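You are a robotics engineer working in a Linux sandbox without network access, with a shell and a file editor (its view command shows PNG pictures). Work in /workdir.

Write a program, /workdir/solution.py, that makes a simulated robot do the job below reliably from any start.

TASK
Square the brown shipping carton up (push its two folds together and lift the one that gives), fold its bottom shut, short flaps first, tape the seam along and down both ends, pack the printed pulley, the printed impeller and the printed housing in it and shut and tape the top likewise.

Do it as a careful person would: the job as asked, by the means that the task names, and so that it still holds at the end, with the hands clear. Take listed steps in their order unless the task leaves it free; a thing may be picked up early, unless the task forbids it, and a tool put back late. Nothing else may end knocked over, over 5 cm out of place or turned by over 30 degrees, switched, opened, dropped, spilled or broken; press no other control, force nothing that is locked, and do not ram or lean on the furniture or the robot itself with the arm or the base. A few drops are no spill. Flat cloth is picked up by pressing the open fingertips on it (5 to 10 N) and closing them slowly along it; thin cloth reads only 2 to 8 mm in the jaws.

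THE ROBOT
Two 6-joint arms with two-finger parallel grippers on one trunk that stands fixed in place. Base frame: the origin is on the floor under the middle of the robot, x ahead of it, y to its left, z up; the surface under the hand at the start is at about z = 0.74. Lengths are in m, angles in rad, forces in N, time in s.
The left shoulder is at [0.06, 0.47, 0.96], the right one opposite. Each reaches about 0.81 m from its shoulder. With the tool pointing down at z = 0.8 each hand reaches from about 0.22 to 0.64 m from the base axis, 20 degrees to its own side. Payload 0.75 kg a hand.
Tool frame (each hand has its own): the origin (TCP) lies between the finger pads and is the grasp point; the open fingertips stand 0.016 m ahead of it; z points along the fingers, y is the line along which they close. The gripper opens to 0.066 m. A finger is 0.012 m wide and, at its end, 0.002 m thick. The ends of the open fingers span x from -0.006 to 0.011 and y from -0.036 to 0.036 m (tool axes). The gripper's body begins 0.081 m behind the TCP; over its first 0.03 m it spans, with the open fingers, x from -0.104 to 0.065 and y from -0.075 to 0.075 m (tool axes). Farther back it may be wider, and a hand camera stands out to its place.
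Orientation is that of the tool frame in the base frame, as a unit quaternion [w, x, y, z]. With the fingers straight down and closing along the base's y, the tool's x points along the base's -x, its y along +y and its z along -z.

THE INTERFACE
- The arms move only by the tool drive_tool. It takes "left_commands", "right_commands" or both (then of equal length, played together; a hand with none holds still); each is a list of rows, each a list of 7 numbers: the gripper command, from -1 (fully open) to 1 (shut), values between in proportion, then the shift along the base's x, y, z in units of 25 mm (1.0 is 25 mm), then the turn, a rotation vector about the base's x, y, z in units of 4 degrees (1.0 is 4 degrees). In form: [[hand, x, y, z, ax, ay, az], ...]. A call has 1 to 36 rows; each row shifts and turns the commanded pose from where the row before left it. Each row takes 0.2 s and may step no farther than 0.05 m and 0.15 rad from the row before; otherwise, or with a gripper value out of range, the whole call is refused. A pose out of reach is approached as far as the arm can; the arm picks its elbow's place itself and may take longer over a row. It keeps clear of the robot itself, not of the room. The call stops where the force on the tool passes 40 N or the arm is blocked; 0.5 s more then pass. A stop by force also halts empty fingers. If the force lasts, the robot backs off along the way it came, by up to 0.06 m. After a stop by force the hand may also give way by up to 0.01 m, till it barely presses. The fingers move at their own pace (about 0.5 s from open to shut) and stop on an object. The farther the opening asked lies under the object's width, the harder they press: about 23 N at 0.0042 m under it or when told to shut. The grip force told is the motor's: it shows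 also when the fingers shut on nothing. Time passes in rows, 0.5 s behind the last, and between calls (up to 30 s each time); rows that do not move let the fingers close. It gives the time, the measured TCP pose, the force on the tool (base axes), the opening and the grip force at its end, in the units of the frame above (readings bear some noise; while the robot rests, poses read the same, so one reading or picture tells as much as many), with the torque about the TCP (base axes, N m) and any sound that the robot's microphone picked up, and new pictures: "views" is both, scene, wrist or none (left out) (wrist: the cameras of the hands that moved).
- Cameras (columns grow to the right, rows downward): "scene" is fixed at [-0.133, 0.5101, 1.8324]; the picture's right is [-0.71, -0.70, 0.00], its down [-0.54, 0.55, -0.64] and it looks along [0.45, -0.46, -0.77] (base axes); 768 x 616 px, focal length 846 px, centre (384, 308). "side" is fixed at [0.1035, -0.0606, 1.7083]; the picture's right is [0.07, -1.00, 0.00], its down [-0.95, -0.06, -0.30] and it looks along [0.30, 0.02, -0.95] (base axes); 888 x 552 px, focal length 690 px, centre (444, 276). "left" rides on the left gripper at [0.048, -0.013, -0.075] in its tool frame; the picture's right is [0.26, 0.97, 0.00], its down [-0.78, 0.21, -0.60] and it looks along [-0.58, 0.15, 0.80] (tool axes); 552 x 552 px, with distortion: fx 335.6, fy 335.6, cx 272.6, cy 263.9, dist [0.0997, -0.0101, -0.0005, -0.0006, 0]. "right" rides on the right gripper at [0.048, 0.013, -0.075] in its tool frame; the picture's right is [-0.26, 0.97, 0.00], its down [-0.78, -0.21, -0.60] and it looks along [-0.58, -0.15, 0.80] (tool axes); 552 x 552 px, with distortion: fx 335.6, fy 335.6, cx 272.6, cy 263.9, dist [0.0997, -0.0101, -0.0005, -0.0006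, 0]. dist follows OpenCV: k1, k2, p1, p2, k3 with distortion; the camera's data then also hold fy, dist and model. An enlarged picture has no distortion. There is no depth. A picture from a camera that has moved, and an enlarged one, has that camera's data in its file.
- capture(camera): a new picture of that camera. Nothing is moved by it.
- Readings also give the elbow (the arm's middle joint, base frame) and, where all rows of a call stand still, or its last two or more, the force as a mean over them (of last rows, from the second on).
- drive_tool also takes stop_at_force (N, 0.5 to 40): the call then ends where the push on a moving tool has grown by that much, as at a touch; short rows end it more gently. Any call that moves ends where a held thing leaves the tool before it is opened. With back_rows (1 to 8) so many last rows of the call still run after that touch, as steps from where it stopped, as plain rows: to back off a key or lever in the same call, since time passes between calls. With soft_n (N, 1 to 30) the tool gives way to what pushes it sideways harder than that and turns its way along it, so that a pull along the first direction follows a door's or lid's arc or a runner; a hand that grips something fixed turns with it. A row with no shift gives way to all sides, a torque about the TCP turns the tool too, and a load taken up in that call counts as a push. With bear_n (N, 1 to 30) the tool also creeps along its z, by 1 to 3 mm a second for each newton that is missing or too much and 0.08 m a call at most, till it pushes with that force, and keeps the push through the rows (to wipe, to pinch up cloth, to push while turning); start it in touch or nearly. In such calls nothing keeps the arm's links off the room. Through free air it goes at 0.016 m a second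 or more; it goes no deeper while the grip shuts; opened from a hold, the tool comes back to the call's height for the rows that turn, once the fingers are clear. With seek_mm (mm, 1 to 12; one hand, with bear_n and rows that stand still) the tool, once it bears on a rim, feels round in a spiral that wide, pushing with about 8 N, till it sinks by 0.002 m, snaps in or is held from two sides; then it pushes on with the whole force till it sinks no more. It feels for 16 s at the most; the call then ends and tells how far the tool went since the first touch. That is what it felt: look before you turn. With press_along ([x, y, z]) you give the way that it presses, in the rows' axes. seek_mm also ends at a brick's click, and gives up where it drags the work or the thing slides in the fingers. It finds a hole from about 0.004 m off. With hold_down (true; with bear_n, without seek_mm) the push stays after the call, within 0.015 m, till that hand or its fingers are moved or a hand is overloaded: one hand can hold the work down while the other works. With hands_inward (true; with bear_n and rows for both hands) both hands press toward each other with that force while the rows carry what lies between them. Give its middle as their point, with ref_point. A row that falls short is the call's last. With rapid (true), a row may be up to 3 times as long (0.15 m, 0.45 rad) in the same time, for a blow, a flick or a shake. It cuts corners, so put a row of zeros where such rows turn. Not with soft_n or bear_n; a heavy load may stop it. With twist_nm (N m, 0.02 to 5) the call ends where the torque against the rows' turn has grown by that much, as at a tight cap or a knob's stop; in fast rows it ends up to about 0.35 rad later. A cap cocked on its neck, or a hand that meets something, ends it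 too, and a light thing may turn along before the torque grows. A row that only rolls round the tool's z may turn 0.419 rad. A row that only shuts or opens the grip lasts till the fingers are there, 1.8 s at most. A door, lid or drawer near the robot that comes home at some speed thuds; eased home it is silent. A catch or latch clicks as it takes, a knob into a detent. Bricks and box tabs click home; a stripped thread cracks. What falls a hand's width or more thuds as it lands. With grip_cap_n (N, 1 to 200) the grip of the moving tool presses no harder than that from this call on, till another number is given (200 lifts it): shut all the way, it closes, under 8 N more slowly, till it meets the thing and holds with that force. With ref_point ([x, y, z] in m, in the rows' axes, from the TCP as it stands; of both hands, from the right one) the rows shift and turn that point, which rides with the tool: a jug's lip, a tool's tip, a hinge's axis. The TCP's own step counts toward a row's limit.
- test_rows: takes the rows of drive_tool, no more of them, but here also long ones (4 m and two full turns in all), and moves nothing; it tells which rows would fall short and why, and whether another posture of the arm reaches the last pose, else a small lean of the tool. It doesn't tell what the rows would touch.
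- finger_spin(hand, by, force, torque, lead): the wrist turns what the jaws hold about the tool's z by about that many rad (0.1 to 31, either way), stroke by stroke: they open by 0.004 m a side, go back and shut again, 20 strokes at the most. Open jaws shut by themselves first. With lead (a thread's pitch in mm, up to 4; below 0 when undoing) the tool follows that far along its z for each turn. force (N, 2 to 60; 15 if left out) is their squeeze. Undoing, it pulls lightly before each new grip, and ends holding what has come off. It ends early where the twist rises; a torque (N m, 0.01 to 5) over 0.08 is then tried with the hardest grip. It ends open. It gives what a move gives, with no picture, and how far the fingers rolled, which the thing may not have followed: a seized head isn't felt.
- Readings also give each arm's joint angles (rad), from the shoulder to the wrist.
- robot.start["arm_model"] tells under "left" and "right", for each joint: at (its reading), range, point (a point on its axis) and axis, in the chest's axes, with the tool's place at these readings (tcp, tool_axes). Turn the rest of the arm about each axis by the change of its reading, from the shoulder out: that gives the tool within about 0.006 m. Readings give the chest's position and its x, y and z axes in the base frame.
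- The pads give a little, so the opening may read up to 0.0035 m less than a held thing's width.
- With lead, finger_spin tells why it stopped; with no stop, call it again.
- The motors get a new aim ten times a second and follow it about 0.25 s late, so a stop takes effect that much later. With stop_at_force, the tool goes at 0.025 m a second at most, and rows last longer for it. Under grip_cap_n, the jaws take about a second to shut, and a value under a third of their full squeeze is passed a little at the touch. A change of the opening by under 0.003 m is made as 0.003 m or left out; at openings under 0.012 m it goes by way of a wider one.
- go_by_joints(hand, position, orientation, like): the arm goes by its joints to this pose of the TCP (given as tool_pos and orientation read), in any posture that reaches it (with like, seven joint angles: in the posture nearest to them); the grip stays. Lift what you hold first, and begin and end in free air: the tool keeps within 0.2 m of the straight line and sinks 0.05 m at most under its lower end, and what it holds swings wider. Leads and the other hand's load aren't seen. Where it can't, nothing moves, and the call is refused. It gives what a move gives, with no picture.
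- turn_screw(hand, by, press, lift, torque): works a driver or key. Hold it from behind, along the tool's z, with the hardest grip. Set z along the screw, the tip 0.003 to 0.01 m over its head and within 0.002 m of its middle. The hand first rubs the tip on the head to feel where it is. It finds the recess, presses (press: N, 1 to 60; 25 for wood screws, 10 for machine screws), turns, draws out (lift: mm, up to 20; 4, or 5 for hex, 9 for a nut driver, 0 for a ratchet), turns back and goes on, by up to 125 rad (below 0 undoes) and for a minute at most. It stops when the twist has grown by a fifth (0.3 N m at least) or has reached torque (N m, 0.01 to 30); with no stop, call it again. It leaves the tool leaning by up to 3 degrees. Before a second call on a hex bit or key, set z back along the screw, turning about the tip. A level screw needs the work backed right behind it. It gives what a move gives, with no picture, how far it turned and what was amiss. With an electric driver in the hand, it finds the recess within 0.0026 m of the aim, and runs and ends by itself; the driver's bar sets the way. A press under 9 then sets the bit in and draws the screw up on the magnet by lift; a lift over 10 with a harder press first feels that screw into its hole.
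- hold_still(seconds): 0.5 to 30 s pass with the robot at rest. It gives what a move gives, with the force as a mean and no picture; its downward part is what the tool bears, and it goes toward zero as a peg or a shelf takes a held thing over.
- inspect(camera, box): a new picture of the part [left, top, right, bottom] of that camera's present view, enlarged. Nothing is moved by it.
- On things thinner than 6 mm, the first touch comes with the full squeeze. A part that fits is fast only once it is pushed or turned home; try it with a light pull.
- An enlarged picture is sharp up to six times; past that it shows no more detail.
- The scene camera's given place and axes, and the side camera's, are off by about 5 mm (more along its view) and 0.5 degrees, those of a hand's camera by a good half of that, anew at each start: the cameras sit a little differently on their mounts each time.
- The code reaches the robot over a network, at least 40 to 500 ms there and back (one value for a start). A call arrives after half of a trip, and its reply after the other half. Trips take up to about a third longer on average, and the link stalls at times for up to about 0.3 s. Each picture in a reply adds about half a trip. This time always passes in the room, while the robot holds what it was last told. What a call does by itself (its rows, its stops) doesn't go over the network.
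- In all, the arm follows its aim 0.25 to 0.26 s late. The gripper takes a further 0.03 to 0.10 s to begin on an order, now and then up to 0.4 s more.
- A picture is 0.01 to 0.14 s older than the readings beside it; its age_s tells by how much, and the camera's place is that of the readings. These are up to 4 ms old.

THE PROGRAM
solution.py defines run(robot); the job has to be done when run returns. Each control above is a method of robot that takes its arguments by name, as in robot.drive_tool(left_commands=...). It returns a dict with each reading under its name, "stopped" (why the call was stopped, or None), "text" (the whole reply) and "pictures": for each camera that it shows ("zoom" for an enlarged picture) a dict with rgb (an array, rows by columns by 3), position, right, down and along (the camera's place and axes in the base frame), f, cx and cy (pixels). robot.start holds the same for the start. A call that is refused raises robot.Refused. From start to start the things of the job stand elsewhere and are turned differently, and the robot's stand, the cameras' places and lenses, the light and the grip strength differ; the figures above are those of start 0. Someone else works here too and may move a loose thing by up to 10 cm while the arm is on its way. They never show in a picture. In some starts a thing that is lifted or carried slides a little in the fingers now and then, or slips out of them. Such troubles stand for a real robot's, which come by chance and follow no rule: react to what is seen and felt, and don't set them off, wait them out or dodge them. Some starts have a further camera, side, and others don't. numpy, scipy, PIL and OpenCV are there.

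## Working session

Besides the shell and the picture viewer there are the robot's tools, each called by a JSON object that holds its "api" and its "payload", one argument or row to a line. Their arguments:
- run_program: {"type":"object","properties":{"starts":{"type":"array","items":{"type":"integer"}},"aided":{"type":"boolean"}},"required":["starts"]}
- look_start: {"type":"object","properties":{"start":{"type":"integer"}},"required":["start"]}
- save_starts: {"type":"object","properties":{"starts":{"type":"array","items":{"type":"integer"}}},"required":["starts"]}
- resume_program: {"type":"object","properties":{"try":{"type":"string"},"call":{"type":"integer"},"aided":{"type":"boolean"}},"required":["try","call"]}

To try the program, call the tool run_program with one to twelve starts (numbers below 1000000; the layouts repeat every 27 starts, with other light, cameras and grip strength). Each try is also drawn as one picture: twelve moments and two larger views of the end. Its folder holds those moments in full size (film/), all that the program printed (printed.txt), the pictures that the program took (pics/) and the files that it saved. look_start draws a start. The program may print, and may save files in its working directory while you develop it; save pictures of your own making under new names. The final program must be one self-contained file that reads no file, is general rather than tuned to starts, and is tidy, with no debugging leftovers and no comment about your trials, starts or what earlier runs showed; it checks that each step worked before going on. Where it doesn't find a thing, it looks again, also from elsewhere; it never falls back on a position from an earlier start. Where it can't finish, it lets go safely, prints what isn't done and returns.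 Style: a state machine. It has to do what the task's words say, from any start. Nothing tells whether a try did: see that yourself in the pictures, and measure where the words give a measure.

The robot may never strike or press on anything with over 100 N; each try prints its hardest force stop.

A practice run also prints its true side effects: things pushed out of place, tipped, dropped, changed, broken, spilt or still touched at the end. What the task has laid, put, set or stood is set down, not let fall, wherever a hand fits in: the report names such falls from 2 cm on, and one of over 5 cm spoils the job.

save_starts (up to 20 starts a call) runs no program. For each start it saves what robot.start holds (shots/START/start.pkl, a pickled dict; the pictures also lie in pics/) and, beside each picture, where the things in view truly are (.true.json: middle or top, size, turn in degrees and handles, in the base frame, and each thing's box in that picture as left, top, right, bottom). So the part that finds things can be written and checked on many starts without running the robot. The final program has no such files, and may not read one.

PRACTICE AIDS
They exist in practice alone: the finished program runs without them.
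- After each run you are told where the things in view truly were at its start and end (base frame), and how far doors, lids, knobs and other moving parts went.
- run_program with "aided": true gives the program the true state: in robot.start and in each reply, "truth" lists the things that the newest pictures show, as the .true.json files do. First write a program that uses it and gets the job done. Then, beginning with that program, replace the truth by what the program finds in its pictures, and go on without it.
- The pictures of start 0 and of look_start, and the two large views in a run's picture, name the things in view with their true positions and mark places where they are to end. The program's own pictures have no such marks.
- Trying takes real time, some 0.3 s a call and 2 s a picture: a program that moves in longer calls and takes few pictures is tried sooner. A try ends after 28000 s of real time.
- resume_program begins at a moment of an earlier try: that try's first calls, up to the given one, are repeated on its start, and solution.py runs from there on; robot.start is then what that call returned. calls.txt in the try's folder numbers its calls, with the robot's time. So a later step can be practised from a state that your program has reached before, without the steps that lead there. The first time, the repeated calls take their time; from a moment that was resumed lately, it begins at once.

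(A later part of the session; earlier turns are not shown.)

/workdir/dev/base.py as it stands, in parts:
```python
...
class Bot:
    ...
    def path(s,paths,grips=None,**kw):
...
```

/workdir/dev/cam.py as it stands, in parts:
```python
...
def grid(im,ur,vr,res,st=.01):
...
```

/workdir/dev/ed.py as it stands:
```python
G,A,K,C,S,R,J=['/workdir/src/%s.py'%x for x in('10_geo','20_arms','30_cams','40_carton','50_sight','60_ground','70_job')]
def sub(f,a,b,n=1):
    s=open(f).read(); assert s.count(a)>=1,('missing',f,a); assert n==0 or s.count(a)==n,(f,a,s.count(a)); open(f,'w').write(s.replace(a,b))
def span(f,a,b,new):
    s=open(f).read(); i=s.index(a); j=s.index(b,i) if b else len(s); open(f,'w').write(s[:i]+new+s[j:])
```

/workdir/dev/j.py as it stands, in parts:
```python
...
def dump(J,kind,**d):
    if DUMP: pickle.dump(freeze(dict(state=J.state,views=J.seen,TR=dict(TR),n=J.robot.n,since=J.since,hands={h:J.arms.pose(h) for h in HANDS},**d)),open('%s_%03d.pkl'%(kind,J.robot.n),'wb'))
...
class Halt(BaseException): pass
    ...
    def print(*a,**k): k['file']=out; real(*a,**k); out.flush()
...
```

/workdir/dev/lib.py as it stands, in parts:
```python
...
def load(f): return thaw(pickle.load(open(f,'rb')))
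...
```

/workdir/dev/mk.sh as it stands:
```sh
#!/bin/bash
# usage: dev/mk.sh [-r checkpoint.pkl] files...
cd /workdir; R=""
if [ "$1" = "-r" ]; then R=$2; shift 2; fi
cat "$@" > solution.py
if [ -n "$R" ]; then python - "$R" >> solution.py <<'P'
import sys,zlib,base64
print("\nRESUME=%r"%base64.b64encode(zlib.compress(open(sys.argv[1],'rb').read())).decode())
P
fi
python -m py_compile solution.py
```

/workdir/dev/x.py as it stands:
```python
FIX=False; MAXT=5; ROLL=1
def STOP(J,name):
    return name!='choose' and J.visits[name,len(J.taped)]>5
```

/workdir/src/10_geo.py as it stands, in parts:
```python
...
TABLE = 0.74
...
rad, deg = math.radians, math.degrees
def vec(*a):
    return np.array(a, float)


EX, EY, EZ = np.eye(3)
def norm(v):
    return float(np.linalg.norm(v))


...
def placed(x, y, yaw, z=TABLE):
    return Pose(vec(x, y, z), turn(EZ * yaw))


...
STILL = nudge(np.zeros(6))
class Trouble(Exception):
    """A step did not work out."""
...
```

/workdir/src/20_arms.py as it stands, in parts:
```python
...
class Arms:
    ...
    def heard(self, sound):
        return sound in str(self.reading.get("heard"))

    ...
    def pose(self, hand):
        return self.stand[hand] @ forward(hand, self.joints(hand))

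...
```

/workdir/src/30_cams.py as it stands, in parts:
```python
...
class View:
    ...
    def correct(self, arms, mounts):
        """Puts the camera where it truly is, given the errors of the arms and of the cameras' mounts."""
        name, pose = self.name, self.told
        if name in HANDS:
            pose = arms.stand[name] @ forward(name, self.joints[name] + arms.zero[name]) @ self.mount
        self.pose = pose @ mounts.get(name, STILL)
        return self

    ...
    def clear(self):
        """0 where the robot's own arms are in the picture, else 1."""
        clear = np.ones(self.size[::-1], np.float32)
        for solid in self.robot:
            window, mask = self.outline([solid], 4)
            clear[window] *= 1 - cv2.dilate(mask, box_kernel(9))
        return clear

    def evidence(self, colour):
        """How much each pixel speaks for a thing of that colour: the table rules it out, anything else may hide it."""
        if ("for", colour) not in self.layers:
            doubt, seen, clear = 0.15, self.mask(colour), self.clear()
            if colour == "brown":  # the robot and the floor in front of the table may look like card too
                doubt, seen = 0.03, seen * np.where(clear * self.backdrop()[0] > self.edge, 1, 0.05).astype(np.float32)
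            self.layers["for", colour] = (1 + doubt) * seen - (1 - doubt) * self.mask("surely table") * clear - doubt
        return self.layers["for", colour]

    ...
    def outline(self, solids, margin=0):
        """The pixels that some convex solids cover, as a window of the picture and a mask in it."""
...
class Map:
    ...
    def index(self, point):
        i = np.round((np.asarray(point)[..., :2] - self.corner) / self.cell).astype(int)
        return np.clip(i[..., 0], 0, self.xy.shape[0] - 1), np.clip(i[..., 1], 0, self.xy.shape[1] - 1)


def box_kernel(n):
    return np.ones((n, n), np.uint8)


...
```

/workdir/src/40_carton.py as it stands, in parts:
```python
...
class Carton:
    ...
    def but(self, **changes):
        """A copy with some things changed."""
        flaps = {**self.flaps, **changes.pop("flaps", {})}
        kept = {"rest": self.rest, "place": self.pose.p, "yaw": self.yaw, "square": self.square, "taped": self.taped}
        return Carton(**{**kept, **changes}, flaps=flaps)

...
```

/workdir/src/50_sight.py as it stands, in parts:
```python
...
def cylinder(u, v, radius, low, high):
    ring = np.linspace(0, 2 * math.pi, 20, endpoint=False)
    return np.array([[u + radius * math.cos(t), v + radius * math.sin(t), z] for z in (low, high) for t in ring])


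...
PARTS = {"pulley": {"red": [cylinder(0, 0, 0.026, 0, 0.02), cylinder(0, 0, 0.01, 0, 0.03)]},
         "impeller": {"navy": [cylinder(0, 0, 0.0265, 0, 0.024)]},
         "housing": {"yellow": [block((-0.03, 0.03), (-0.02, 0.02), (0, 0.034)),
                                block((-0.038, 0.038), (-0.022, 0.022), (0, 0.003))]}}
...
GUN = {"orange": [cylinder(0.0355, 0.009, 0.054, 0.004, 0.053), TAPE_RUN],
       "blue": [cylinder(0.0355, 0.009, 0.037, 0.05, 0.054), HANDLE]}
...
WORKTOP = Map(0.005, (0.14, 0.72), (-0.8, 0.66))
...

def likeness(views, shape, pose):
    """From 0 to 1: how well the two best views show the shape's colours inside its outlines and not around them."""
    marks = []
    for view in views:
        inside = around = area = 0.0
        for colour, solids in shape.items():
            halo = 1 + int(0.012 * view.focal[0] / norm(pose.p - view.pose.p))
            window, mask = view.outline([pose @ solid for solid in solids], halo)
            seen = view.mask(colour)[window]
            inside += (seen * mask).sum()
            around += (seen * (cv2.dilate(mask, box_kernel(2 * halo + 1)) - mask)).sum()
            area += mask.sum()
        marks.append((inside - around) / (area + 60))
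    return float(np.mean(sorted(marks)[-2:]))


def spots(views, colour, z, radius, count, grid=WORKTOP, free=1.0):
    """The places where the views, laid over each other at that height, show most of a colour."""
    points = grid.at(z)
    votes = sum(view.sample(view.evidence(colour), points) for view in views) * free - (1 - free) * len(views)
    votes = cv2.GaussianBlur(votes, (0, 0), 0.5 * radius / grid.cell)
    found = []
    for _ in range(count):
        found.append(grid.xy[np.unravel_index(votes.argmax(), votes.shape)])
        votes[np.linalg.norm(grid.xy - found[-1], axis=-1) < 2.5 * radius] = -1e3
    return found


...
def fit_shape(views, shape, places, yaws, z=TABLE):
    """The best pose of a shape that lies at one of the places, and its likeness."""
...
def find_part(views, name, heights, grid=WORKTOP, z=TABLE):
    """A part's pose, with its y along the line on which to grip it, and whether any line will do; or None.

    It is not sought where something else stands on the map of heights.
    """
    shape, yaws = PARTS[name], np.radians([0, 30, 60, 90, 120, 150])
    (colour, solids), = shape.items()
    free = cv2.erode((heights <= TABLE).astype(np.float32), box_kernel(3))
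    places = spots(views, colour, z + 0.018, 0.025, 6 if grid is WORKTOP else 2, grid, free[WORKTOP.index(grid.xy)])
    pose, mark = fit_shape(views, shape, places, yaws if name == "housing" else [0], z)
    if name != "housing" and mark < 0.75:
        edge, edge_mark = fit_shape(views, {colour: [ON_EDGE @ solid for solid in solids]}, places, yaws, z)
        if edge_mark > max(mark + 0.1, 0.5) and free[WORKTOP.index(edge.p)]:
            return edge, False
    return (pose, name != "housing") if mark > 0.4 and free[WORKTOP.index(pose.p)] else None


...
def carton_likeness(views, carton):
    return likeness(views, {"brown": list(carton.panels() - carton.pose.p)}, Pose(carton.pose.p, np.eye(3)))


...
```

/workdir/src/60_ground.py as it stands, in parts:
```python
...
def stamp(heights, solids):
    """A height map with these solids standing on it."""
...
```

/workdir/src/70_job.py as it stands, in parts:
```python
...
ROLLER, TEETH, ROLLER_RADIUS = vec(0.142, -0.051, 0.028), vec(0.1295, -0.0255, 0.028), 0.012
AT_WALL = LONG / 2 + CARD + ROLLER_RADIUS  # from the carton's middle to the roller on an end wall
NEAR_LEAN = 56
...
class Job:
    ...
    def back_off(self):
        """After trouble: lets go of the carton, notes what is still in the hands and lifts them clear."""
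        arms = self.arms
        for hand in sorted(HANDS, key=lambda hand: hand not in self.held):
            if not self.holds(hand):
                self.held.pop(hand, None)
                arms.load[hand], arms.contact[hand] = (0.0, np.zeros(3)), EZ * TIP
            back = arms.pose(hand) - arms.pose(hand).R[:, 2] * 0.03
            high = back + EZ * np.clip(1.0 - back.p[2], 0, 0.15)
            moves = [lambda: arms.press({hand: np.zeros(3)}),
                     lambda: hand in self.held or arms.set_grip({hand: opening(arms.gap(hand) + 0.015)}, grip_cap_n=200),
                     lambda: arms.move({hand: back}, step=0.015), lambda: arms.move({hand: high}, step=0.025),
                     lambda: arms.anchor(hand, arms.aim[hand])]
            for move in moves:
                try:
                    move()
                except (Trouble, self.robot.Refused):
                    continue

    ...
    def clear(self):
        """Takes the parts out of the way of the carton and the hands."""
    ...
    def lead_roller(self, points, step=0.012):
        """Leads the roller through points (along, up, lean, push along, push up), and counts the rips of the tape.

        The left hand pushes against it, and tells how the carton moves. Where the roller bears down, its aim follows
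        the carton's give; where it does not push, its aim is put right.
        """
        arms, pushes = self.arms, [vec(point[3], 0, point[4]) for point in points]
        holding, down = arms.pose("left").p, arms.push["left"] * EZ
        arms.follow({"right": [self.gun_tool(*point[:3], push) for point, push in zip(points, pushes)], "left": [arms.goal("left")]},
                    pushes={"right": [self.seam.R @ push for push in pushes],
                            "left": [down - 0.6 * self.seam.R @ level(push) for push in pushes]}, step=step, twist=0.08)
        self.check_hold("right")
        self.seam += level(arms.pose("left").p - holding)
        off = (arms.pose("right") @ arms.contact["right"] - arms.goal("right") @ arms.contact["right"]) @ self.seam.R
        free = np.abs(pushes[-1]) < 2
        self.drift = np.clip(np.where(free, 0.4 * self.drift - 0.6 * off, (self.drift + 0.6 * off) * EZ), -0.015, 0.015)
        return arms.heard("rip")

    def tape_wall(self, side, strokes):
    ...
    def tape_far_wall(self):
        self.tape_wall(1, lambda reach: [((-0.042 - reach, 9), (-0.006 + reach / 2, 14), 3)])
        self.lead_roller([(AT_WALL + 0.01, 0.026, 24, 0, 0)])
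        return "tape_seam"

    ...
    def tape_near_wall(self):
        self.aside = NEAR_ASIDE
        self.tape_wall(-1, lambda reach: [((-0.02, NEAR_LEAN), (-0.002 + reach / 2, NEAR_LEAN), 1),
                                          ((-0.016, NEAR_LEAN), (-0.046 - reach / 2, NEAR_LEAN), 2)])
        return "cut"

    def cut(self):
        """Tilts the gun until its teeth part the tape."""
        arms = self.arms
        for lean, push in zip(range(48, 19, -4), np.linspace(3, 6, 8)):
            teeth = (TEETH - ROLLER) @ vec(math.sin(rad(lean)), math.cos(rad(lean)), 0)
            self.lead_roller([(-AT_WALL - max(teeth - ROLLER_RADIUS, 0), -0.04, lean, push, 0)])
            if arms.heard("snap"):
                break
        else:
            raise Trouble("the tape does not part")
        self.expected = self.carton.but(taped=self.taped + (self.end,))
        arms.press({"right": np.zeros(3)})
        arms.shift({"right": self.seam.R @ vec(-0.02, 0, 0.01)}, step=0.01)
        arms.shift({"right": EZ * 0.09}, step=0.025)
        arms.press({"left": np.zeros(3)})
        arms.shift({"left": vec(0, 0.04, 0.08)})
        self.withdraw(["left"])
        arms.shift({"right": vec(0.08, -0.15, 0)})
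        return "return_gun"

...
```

View /tmp/o.png

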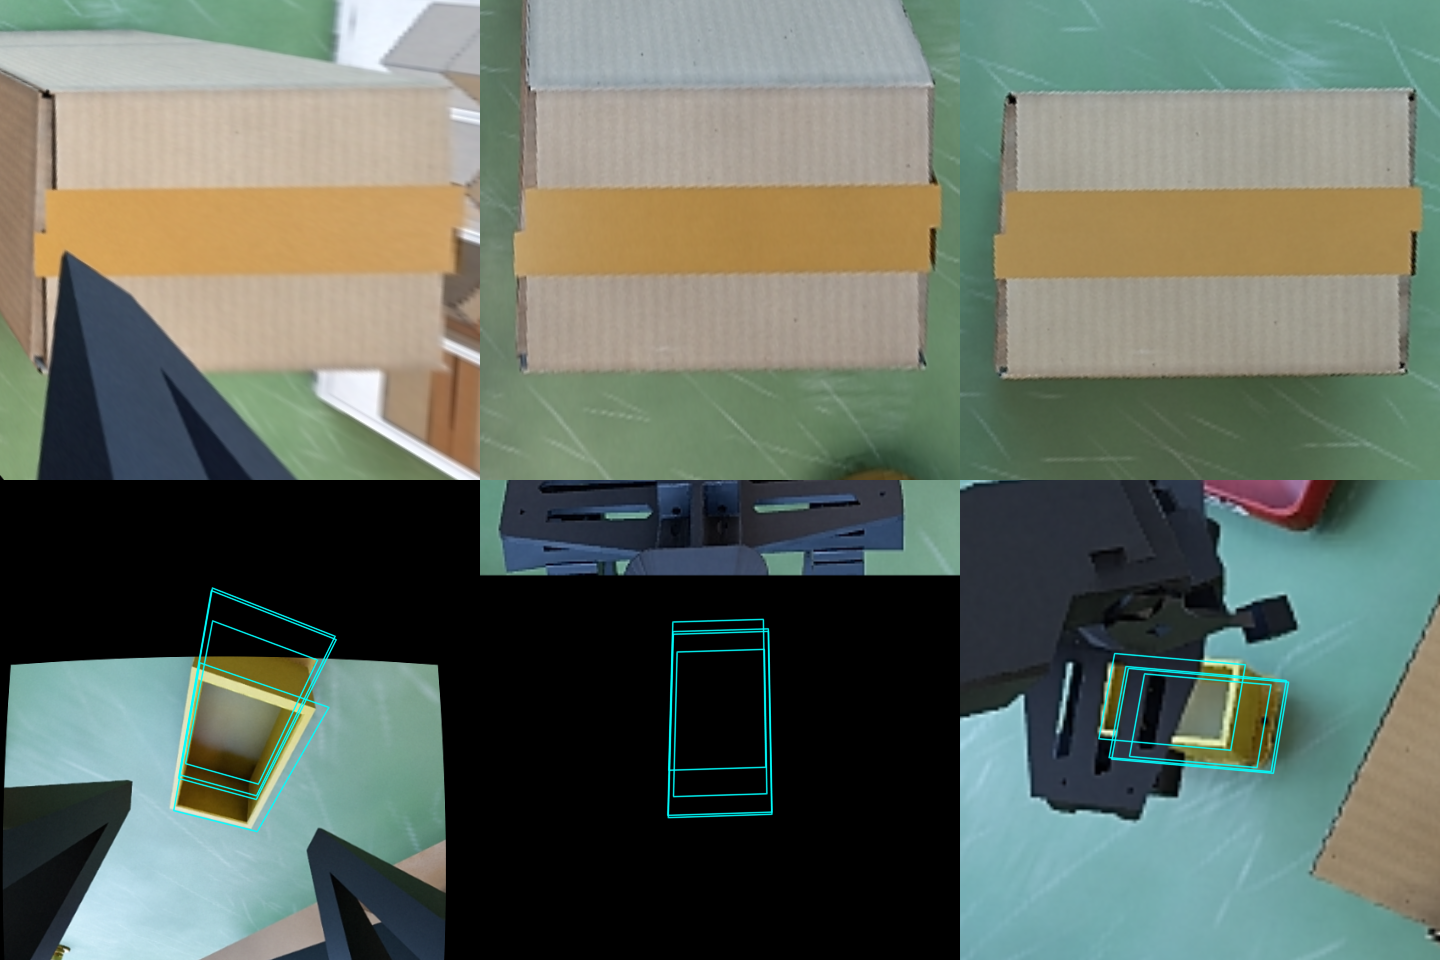

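```bash
cd /workdir && export OMP_NUM_THREADS=1 && cat dev/snd.py; python dev/snd.py 067 2>&1 | cut -c1-160; python dev/snd.py 070_start205 2>&1 | cut -c1-160; ls runs/06[479]*/p*.pkl runs/070*/p*.pkl | wc -l; du -sh runs; df -h . | tail -1
```

```text
import pickle,glob,sys
for g in sys.argv[1:]:
  for d in sorted(glob.glob('/workdir/runs/%s*'%g)):
    L=pickle.load(open(d+'/log.pkl','rb')); out=''; last=None
    for l in L:
        st=l['state']; h=str(l['r'].get('heard') or '')
        if st.startswith(('tape','cut')):
            if st!=last: out+=('\n  ' if 'far' in st else ' |')
            on=max(abs(l['push']['right']))>2
            out+='S' if 'snap' in h and 'rip' not in h else 'X' if 'snap' in h else ('r' if on else 'R') if 'rip' in h else '.' if on else '_'
        elif h: out+=' [%s %d %s]'%(st,l['n'],h)
        last=st
    print(d[-12:],out)
067_start136 
067_start138 
  _rr.r.r_S |_rr.r.....r.rr.rr.rrr.r__ |_r...__r..r_ |.S_______
  _rr.r..__ |_rr.r......rr.rr.rrr.rr__ |_r...__.r..__.....__.....__.....__.....__.....__.....S_________
  _rr.r.r_S |_rr.r......rr.rrr.rrr.r__ |_r...__rr.r_ |.rS_______
067_start141 
  _......__........__rr..r.r.RS |_............._________
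  _......__........__r.r.r..r_S |_rr.r.r.r....rr.rrr.rr.r__ |_r...__.r..__.r...R_.....__.....__.....__....S__.....__________
067_start142 
067_start157 
  _rr.r..__ |_rr.r......rrr.rr.rrr.r__ |_r..r__r.r._ |..S_______
  _rr.r.r__ |_..r.r......r.rrr.rrr.rr__ |_r..r__r.r._ |.S_______
067_start159 
  _rr.r..__ |_r..rr.......rr.rrr.rr.r__ |_r..r__r.r._ |..S_______
070_start205 
  _rr.r..__ |__r..r.......r.rrr.r..r.r._________ [return_gun 291 snap]
  _rr..r.__ |__r.r........r.rr..rr.r..r_________ [return_gun 388 snap]
  _rr.r..R_ |__..rr.......r.rr..r..r..r_________ [return_gun 487 snap]
  _rr..r.__ |__r.r.r......r.rr..rr.r..r__ |_r...R_rr.r._ |..S_______
364
8.8G	runs
/dev/vda        252G   11G   71G  13% /
```

```bash
cd /workdir && export OMP_NUM_THREADS=1 && cat > /tmp/e3.py <<'EOF'
exec(open('/workdir/dev/ed.py').read())
span(K,'''        clear = np.ones(self.size[::-1], np.float32)''','''    def evidence''','''        if "clear" not in self.layers:
            self.layers["clear"] = np.ones(self.size[::-1], np.float32)
            for solid in self.robot:
                window, mask = self.outline([solid], 4)
                self.layers["clear"][window] *= 1 - cv2.dilate(mask, box_kernel(9))
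        return self.layers["clear"]

''')
sub(K,'''        self.pose = pose @ mounts.get(name, STILL)
''','''        self.pose = pose @ mounts.get(name, STILL)
''')
span(S,'def likeness(','def spots(','''def likeness(views, shape, pose):
    """From 0 to 1: how well the two best views show the shape's colours inside its outlines and not around them.

    What the robot hides does not count, nor does a view in which the shape is hidden.
    """
    marks = []
    for view in views:
        inside = around = area = 0.0
        for colour, solids in shape.items():
            halo = 1 + int(0.012 * view.focal[0] / norm(pose.p - view.pose.p))
            window, mask = view.outline([pose @ solid for solid in solids], halo)
            seen = view.mask(colour)[window]
            inside += (seen * mask).sum()
            around += (seen * (cv2.dilate(mask, box_kernel(2 * halo + 1)) - mask)).sum()
            area += (np.maximum(seen, view.clear()[window]) * mask).sum()
        if area > 150:
            marks.append((inside - around) / (area + 60))
    return float(np.mean(sorted(marks)[-2:] or 0))


''')
EOF
python /tmp/e3.py; grep -n "clear()" src/*.py; cat > /tmp/t.py <<'EOF'
exec(open('/workdir/dev/lib.py').read())
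import collections
res=collections.defaultdict(list)
for f in sorted(glob.glob('/workdir/runs/069*/p*.pkl')+glob.glob('/workdir/runs/070*/p*.pkl'))[int(sys.argv[1])::2]:
    D=load(f); name=os.path.basename(f)[1:].split('_')[0]; V=D['views']; t=D['TR'].get(name); a=list(D['args'])
    if not t or t['call']<D['since']: continue
    z=a[2] if len(a)>2 else TABLE; P=placed(*t['centre'][:2],rad(t['yaw']),z)
    r=find_part(V,name,*a); m=likeness(V,PARTS[name],r[0] if r else P)
    # best false candidate: the true place is blocked
    H=stamp(a[0],[P@cylinder(0,0,.06,0,.02)]); r2=None
    if D['state'] in('survey',) or len(V)>5 or z==TABLE:
        r2=find_part(V,name,H,*(a[1:] if len(V)<6 else ()))
    key=name,D['state'] if z==TABLE else 'inside',len(V)
    res[key].append(round(m,2))
    if r is None or norm((r[0].p-P.p)[:2])>.008 or r2: print(f[14:],D['state'],r and (r[0].p-P.p)[:2],'%.2f'%m,'FALSE %s %.2f'%(r2[0].p,likeness(V,PARTS[name],r2[0])) if r2 else '')
for k in sorted(res): print(k,len(res[k]),sorted(res[k])[:6])
EOF
(python /tmp/t.py 0 > /tmp/a.txt 2>&1 &  python /tmp/t.py 1 > /tmp/b.txt 2>&1; wait); cat /tmp/a.txt /tmp/b.txt
```

```text
src/30_cams.py:80:            doubt, seen, clear = 0.15, self.mask(colour), self.clear()
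src/30_cams.py:92:            self.layers["slopes"] = products * self.clear()[..., None]
src/50_sight.py:65:            area += (np.maximum(seen, view.clear()[window]) * mask).sum()
src/50_sight.py:120:    return any((view.mask("table") * view.clear())[window][mask > 0].sum() > 0.5 * mask.sum() + 30 for view, window, mask in outlines)
069_start162/pimpeller_081.pkl clear [ 0.004 -0.003] 0.81 FALSE [0.579 0.114 0.74 ] 0.13
069_start162/pimpeller_567.pkl pack [ 0.005 -0.002] 0.80 FALSE [0.347 0.577 0.74 ] 0.67
069_start164/pimpeller_031.pkl survey [0.003 0.002] 0.84 FALSE [0.616 0.637 0.74 ] 0.53
069_start166/ppulley_031.pkl survey [0.004 0.002] 0.90 FALSE [0.516 0.353 0.74 ] 0.52
069_start170/ppulley_031.pkl survey None 0.71 
069_start172/pimpeller_031.pkl survey [-0.002 -0.001] 0.86 FALSE [0.681 0.483 0.74 ] 0.61
070_start200/pimpeller_395.pkl pack [ 0.006 -0.001] 0.88 FALSE [0.425 0.319 0.74 ] 0.75
070_start200/ppulley_031.pkl survey [ 0.007 -0.001] 0.94 FALSE [0.518 0.345 0.74 ] 0.57
070_start201/pimpeller_031.pkl survey [-0.003  0.003] 0.82 FALSE [0.686 0.487 0.74 ] 0.62
070_start203/ppulley_031.pkl survey [0.126 0.276] 0.53 FALSE [0.526 0.47  0.74 ] 0.56
070_start205/phousing_721.pkl pack None 0.00 
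070_start205/phousing_755.pkl pack None 0.00 
070_start205/phousing_789.pkl pack None 0.00 
070_start207/pimpeller_041.pkl clear [-0.001  0.001] 0.84 FALSE [0.436 0.206 0.74 ] 0.66
070_start207/ppulley_031.pkl survey [-0.001  0.001] 0.93 FALSE [0.427 0.298 0.74 ] 0.41
070_start208/pimpeller_031.pkl survey [-0.005  0.003] 0.73 FALSE [0.678 0.596 0.74 ] 0.54
070_start208/pimpeller_406.pkl pack [-0.007  0.005] 0.67 
('housing', 'clear', 3) 12 [0.7, 0.79, 0.85, 0.86, 0.87, 0.87]
('housing', 'inside', 1) 9 [0.0, 0.0, 0.0, 0.89, 0.89, 0.9]
('housing', 'pack', 3) 7 [0.63, 0.66, 0.67, 0.76, 0.8, 0.82]
('housing', 'survey', 12) 6 [0.88, 0.9, 0.9, 0.91, 0.92, 0.93]
('impeller', 'clear', 3) 12 [0.74, 0.76, 0.77, 0.78, 0.78, 0.8]
('impeller', 'inside', 1) 5 [0.67, 0.67, 0.73, 0.74, 0.79]
('impeller', 'pack', 3) 6 [0.78, 0.8, 0.81, 0.84, 0.84, 0.88]
('impeller', 'survey', 12) 6 [0.73, 0.81, 0.82, 0.84, 0.86, 0.86]
('pulley', 'clear', 3) 12 [0.51, 0.85, 0.89, 0.89, 0.91, 0.92]
('pulley', 'inside', 1) 6 [0.89, 0.89, 0.9, 0.91, 0.91, 0.91]
('pulley', 'pack', 3) 5 [0.84, 0.9, 0.92, 0.94, 0.94]
('pulley', 'survey', 12) 6 [0.53, 0.71, 0.9, 0.93, 0.93, 0.94]
069_start162/pimpeller_031.pkl survey [ 0.004 -0.003] 0.84 FALSE [0.679 0.575 0.74 ] 0.51
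069_start164/ppulley_031.pkl survey [0.005 0.001] 0.92 FALSE [0.479 0.345 0.74 ] 0.79
069_start166/pimpeller_031.pkl survey [0.005 0.005] 0.78 FALSE [0.633 0.535 0.74 ] 0.58
069_start167/pimpeller_059.pkl clear [ 0.005 -0.002] 0.86 FALSE [0.378 0.26  0.74 ] 0.50
069_start167/ppulley_031.pkl survey [ 0.007 -0.001] 0.88 FALSE [0.493 0.349 0.74 ] 0.42
069_start170/phousing_447.pkl pack [ 0.008 -0.001] 0.66 
069_start170/pimpeller_031.pkl survey [0.005 0.   ] 0.82 FALSE [0.633 0.426 0.74 ] 0.61
070_start200/pimpeller_031.pkl survey [0.008 0.   ] 0.85 FALSE [0.66  0.516 0.74 ] 0.55
070_start203/pimpeller_031.pkl survey [0.003 0.003] 0.83 FALSE [0.692 0.588 0.74 ] 0.60
070_start205/phousing_719.pkl pack None 0.00 
070_start205/phousing_753.pkl pack None 0.00 
070_start205/phousing_787.pkl pack None 0.00 
070_start205/pimpeller_689.pkl pack [0.001 0.003] 0.80 FALSE [0.278 0.447 0.74 ] 0.63
070_start205/ppulley_031.pkl survey [0.004 0.003] 0.92 FALSE [0.512 0.353 0.74 ] 0.50
070_start207/pimpeller_031.pkl survey [-0.     0.002] 0.89 FALSE [0.627 0.656 0.74 ] 0.52
070_start207/pimpeller_056.pkl clear [0.    0.001] 0.79 FALSE [0.387 0.478 0.74 ] 0.56
070_start208/ppulley_031.pkl survey None 0.69 
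('housing', 'clear', 3) 12 [0.67, 0.71, 0.73, 0.78, 0.78, 0.87]
('housing', 'inside', 1) 7 [0.0, 0.0, 0.0, 0.89, 0.91, 0.91]
('housing', 'pack', 3) 6 [0.61, 0.66, 0.74, 0.76, 0.87, 0.91]
('housing', 'pack', 10) 3 [0.84, 0.84, 0.84]
('housing', 'survey', 12) 6 [0.86, 0.87, 0.9, 0.9, 0.92, 0.94]
('impeller', 'clear', 3) 12 [0.6, 0.74, 0.79, 0.8, 0.81, 0.83]
('impeller', 'inside', 1) 6 [0.62, 0.65, 0.69, 0.7, 0.71, 0.72]
('impeller', 'pack', 3) 5 [0.78, 0.79, 0.8, 0.82, 0.87]
('impeller', 'survey', 12) 6 [0.78, 0.82, 0.83, 0.84, 0.85, 0.89]
('pulley', 'clear', 3) 12 [0.85, 0.86, 0.9, 0.91, 0.91, 0.92]
('pulley', 'inside', 1) 5 [0.89, 0.89, 0.9, 0.9, 0.91]
('pulley', 'pack', 3) 6 [0.49, 0.92, 0.93, 0.93, 0.93, 0.95]
('pulley', 'survey', 12) 6 [0.69, 0.88, 0.91, 0.92, 0.92, 0.92]
```

```bash
cd /workdir && export OMP_NUM_THREADS=1 && cat > /tmp/t.py <<'EOF'
exec(open('/workdir/dev/lib.py').read())
import collections
def marks_of(views,shape,pose):
    old,new=[],[]
    for view in views:
        (colour,solids),=shape.items()
        halo = 1 + int(0.012 * view.focal[0] / norm(pose.p - view.pose.p))
        window, mask = view.outline([pose @ solid for solid in solids], halo)
        seen = view.mask(colour)[window]; c=view.clear()[window]; ring=cv2.dilate(mask, box_kernel(2 * halo + 1)) - mask
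        old.append(((seen*mask).sum()-(seen*ring).sum())/(mask.sum()+60))
        a=(c*mask).sum()
        if a>150: new.append(((seen*mask*c).sum()-(seen*ring*c).sum())/(a+60))
    old.sort(); new.sort()
    return np.mean(old[-2:]),np.mean(new[-2:] or 0),np.mean(new[-max(2,(len(new)+1)//2):] or 0),np.mean(new[-max(2,len(new)-1):] or 0)
out=[]
for f in sorted(glob.glob('/workdir/runs/069*/p*.pkl')+glob.glob('/workdir/runs/070*/p*.pkl'))[int(sys.argv[1])::2]:
    D=load(f); name=os.path.basename(f)[1:].split('_')[0]; V=D['views']; t=D['TR'].get(name); a=list(D['args'])
    if not t or t['call']<D['since']: continue
    z=a[2] if len(a)>2 else TABLE; P=placed(*t['centre'][:2],rad(t['yaw']),z); grid=WORKTOP if len(V)>5 else a[1]
    if norm(grid.xy.mean((0,1))-P.p[:2])>.1 and len(V)<5: continue
    shape=PARTS[name]; (colour,solids),=shape.items(); free = cv2.erode((a[0] <= TABLE).astype(np.float32), box_kernel(3))
    places = spots(V, colour, z + 0.018, 0.025, 6 if grid is WORKTOP else 2, grid, free[WORKTOP.index(grid.xy)])
    tr,fa=[np.zeros(4)],[np.zeros(4)]
    for p in places:
        pose,_=fit_shape(V,shape,[p],np.radians([0,30,60,90,120,150]) if name=='housing' else [0],z)
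        if free[WORKTOP.index(pose.p)]: (tr if norm((pose.p-P.p)[:2])<.02 else fa).append(marks_of(V,shape,pose))
    out.append((name,'inside' if z>TABLE else 'sweep' if len(V)>5 else 'near',np.max(tr,0),np.max(fa,0),f))
pickle.dump(out,open('/tmp/r%s.pkl'%sys.argv[1],'wb'))
EOF
(python /tmp/t.py 0 &  python /tmp/t.py 1; wait); python - <<'EOF'
import pickle,numpy as np
np.set_printoptions(precision=2,suppress=True)
R=pickle.load(open('/tmp/r0.pkl','rb'))+pickle.load(open('/tmp/r1.pkl','rb'))
for k in sorted({r[:2] for r in R}):
    T=np.array([r[2] for r in R if r[:2]==k]); F=np.array([r[3] for r in R if r[:2]==k])
    print(k,len(T),'true min',T.min(0),'false max',F.max(0),'min gap',(T-F).min(0))
EOF
```

```text
('housing', 'inside') 10 true min [0.89 0.89 0.89 0.89] false max [0. 0. 0. 0.] min gap [0.89 0.89 0.89 0.89]
('housing', 'near') 37 true min [0.37 0.49 0.49 0.49] false max [0. 0. 0. 0.] min gap [0.37 0.49 0.49 0.49]
('housing', 'sweep') 15 true min [0.84 0.84 0.73 0.55] false max [0.24 0.24 0.16 0.1 ] min gap [0.6  0.6  0.57 0.46]
('impeller', 'inside') 11 true min [0.62 0.62 0.62 0.62] false max [0. 0. 0. 0.] min gap [0.62 0.62 0.62 0.62]
('impeller', 'near') 35 true min [0.59 0.6  0.6  0.6 ] false max [0.09 0.15 0.15 0.15] min gap [0.59 0.6  0.6  0.6 ]
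('impeller', 'sweep') 12 true min [0.72 0.72 0.69 0.61] false max [0.61 0.62 0.55 0.48] min gap [0.14 0.1  0.19 0.17]
('pulley', 'inside') 11 true min [0.89 0.89 0.89 0.89] false max [0. 0. 0. 0.] min gap [0.89 0.89 0.89 0.89]
('pulley', 'near') 35 true min [0.49 0.49 0.49 0.49] false max [0. 0. 0. 0.] min gap [0.49 0.49 0.49 0.49]
('pulley', 'sweep') 12 true min [0.88 0.88 0.87 0.73] false max [0.79 0.79 0.61 0.49] min gap [0.13 0.13 0.3  0.4 ]
```

```bash
cd /workdir && export OMP_NUM_THREADS=1 && cat > /tmp/e4.py <<'EOF'
exec(open('/workdir/dev/ed.py').read())
span(S,'def likeness(','def spots(','''def likeness(views, shape, pose):
    """From 0 to 1: how well the better half of the views shows the shape's colours inside its outlines and not around
    them. What the robot hides does not count."""
    marks = []
    for view in views:
        inside = around = area = 0.0
        for colour, solids in shape.items():
            halo = 1 + int(0.012 * view.focal[0] / norm(pose.p - view.pose.p))
            window, mask = view.outline([pose @ solid for solid in solids], halo)
            clear = view.clear()[window]
            seen = view.mask(colour)[window] * clear
            inside += (seen * mask).sum()
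            around += (seen * (cv2.dilate(mask, box_kernel(2 * halo + 1)) - mask)).sum()
            area += (clear * mask).sum()
        if area > 150:
            marks.append((inside - around) / (area + 60))
    return float(np.mean(sorted(marks)[-max(2, math.ceil(len(marks) / 2)):] or 0))


''')
sub(S,'if mark > 0.4 and free','if mark > 0.33 and free')
EOF
python /tmp/e4.py; cat > /tmp/t.py <<'EOF'
exec(open('/workdir/dev/lib.py').read())
import collections
res=collections.defaultdict(list)
for f in sorted(glob.glob('/workdir/runs/0[67][90]*/cf[il][na]*.pkl')+glob.glob('/workdir/runs/0[67][90]*/gun*.pkl'))[int(sys.argv[1])::2]:
    D=load(f); V=D['views']; r=D['result']; k=os.path.basename(f).split('_')[0]
    if r is None: print(f,'None'); continue
    if k=='gun':
        res['gun',len(V)].append(likeness(V,GUN,r)); res['blue',len(V)].append(likeness(V,{'blue':GUN['blue']},r))
    else:
        res[k,len(V)].append(carton_likeness(V,r)); res[k,'shifted'].append(-carton_likeness(V,r.but(place=r.pose.p+EX*.04)))
for k in res: print(k,len(res[k]),np.round(sorted(res[k])[:6],2))
EOF
(python /tmp/t.py 0 > /tmp/a.txt 2>&1 &  python /tmp/t.py 1 > /tmp/b.txt 2>&1; wait); cat /tmp/a.txt /tmp/b.txt
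```

```text
('gun', 3) 29 [0.61 0.61 0.61 0.61 0.61 0.62]
('blue', 3) 29 [0.81 0.81 0.82 0.83 0.83 0.83]
('cfind', 4) 101 [0.88 0.88 0.88 0.9  0.9  0.9 ]
('cfind', 'shifted') 101 [-0.83 -0.82 -0.82 -0.81 -0.81 -0.81]
('gun', 12) 5 [0.61 0.64 0.64 0.64 0.67]
('blue', 12) 5 [0.8  0.82 0.85 0.87 0.88]
('cflat', 12) 7 [0.95 0.95 0.97 0.97 0.97 0.97]
('cflat', 'shifted') 7 [-0.78 -0.77 -0.77 -0.77 -0.77 -0.74]
('cfind', 4) 103 [0.88 0.88 0.88 0.89 0.89 0.9 ]
('cfind', 'shifted') 103 [-0.83 -0.82 -0.82 -0.82 -0.81 -0.81]
('cflat', 12) 5 [0.97 0.97 0.97 0.98 0.98]
('cflat', 'shifted') 5 [-0.77 -0.76 -0.76 -0.75 -0.73]
('gun', 3) 27 [0.6  0.61 0.61 0.61 0.62 0.62]
('blue', 3) 27 [0.8  0.81 0.83 0.83 0.84 0.84]
('gun', 12) 7 [0.59 0.62 0.63 0.64 0.66 0.68]
('blue', 12) 7 [0.82 0.82 0.83 0.83 0.85 0.87]
```

```bash
cd /workdir && export OMP_NUM_THREADS=1 && cat > /tmp/e5.py <<'EOF'
exec(open('/workdir/dev/ed.py').read())
sub(J,'''        return arms.heard("rip")
''','''        return arms.heard("rip") and not arms.heard("snap")
''')
sub(J,"[((-0.042 - reach, 9), (-0.006 + reach / 2, 14), 3)]","[((-0.039 - reach, 9), (-0.005 + reach / 2, 14), 3)]")
sub(J,"(-0.046 - reach / 2, NEAR_LEAN)","(-0.041 - reach, NEAR_LEAN)")
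span(J,'''        arms = self.arms
        for lean, push in zip(range(48''','''        self.expected = self.carton.but(taped''','''        arms, parted = self.arms, False
        for lean, push in zip(range(48, 19, -4), np.linspace(3, 6, 8)):
            teeth = (TEETH - ROLLER) @ vec(math.sin(rad(lean)), math.cos(rad(lean)), 0)
            self.lead_roller([(-AT_WALL - max(teeth - ROLLER_RADIUS, 0), -0.035, lean, push, 0)])
            parted |= arms.heard("snap")
            if arms.heard("snap") and not arms.heard("rip"):
                break
        if not parted:
            raise Trouble("the tape does not part")
''')
EOF
python /tmp/e5.py; cat dev/moved.py; python dev/moved.py 070; grep -hE "^ +(pulley|impeller|housing|gun) #" runs/070_start20[01]/log.txt | cut -c1-140
```

```text
"""moved.py run... : true places of parts and gun over time"""
import pickle,glob,sys,os,numpy as np
for g in sys.argv[1:]:
  for d in sorted(glob.glob('/workdir/runs/%s*'%g)):
    fs=sorted([f for f in glob.glob(d+'/*_[0-9]*.pkl') if os.path.basename(f).split('_')[0] in('ppulley','pimpeller','phousing','gun','cfind','cflat')],key=lambda f:int(f.rsplit('_',1)[1][:-4])); last={}; out={}
    for f in fs:
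        D=pickle.load(open(f,'rb'))
        for k in('pulley','impeller','housing','blue tape gun','carton'):
            t=D['TR'].get(k)
            if t is None or k=='carton' and D['n']>100 or k[0]=='b' and t['tilt']>20: continue
            c=np.array(t['centre'])[:2]
            if k in last and np.linalg.norm(c-last[k])>.012: out.setdefault(k[:3],[]).append('#%d%s:%d'%(t['call'],D['state'][:2],np.linalg.norm(c-last[k])*1e3))
            last[k]=c
    print(d[-12:],*['%s %s'%(k,' '.join(v)) for k,v in out.items()],sep=' | ')
070_start200 | hou #56cl:124 #439pa:306 #458ch:82 #490ch:73 | imp #76cl:232 #413pa:263 #458ch:111 #490ch:57 | pul #96cl:367 #385pa:403 #490ch:115
070_start201 | imp #55cl:174 #415pa:231 #461ch:114 #493ch:61 | hou #75cl:445 #442pa:395 #461ch:78 #493ch:68 | pul #95cl:366 #385pa:363 #493ch:109
070_start203 | hou #53cl:217 #438pa:324 #457ch:82 #487ch:75 | pul #70cl:162 #382pa:323 #487ch:110 | imp #90cl:382 #409pa:347 #457ch:109 #487ch:54
070_start205 | hou #56cl:151 | imp #74cl:324 #706pa:273 | pul #91cl:397 #679pa:404 | blu #300re:17
070_start207 | imp #56cl:238 #415pa:236 #464ch:114 #496ch:59 | pul #74cl:403 #387pa:391 #496ch:110 | hou #94cl:496 #445pa:401 #464ch:83 #496ch:75 | blu #322re:13
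070_start208 | pul #53cl:168 #378pa:351 #485ch:110 | imp #71cl:400 #406pa:373 #453ch:107 #485ch:53 | hou #90cl:317 #434pa:408 #453ch:85 #485ch:73
    gun #31 (array([ 508., -485.]), 0.0) | true ([0.499, -0.486, 0.769], 0.0, 0)
    pulley #31 [467. 102.] err [ 7. -1.] False  
    impeller #31 [317. 117.] err [8. 0.] False  
    housing #31 [299. 226.] err [ 7. -1.] 1  
    housing #41 [298. 225.] err [ 6. -2.] 1  
    housing #56 [348. 339.] err [ 7. -2.] 1  
    impeller #61 [316. 117.] err [7. 0.] False  
    impeller #76 [254. 341.] err [ 5. -1.] False  
    pulley #81 [467. 102.] err [ 7. -1.] False  
    pulley #96 [317. 438.] err [ 7. -1.] False  
    gun #225 (array([ 508., -485.]), 0.0) | true ([0.499, -0.486, 0.769], 0.0, 0)
    gun #323 (array([ 516., -478.]), 6.9) | true ([0.506, -0.478, 0.769], 8.0, 0)
    pulley #369 [317. 439.] err [ 7. -0.] False  
    pulley #385 [371.  38.] err [ 7. -1.] False 7 
    impeller #395 [255. 341.] err [ 6. -1.] False  
    impeller #413 [386. 115.] err [5. 1.] False  
    housing #423 [348. 339.] err [ 7. -2.] 1  
    housing #439 [420.  42.] err [ 7. -1.] -1 6 
    gun #513 (array([ 516., -477.]), 6.9) | true ([0.506, -0.478, 0.769], 8.0, 0)
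    gun #613 (array([ 508., -479.]), 9.3) | true ([0.499, -0.481, 0.769], 9.0, 0)
    gun #31 (array([ 431., -510.]), 10.4) | true ([0.425, -0.515, 0.769], 10.0, 0)
    pulley #31 [439.  33.] err [1. 3.] False  
    impeller #31 [439. 190.] err [-3.  3.] False  
    housing #31 [595.  66.] err [0. 4.] -1  
    impeller #41 [440. 191.] err [-2.  4.] False  
    impeller #55 [349. 341.] err [-3.  4.] False  
    housing #60 [594.  68.] err [-1.  6.] 1  
    housing #75 [328. 424.] err [-4.  3.] 1  
    pulley #80 [439.  33.] err [1. 3.] False  
    pulley #95 [413. 400.] err [-3.  4.] False  
    gun #223 (array([ 431., -511.]), 10.4) | true ([0.425, -0.515, 0.769], 10.0, 0)
    gun #320 (array([ 439., -511.]), 10.4) | true ([0.432, -0.516, 0.769], 10.0, 0)
    pulley #366 [413. 400.] err [-3.  4.] False  
    pulley #385 [366.  39.] err [-2.  3.] False 7 
    impeller #395 [349. 341.] err [-3.  4.] False  
    impeller #415 [384. 113.] err [-2.  5.] False  
    housing #425 [328. 424.] err [-4.  3.] 1  
    housing #442 [417.  40.] err [0. 5.] 1 6 
    gun #519 (array([ 438., -511.]), 10.4) | true ([0.432, -0.516, 0.769], 10.0, 0)
    gun #621 (array([ 437., -511.]), 10.4) | true ([0.432, -0.515, 0.769], 10.0, 0)
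```

```bash
cd /workdir && sed -i 's/ROLL=1/ROLL=0/' dev/x.py && dev/mk.sh src/*.py dev/j.py dev/x.py
```

```text
(no output)
```

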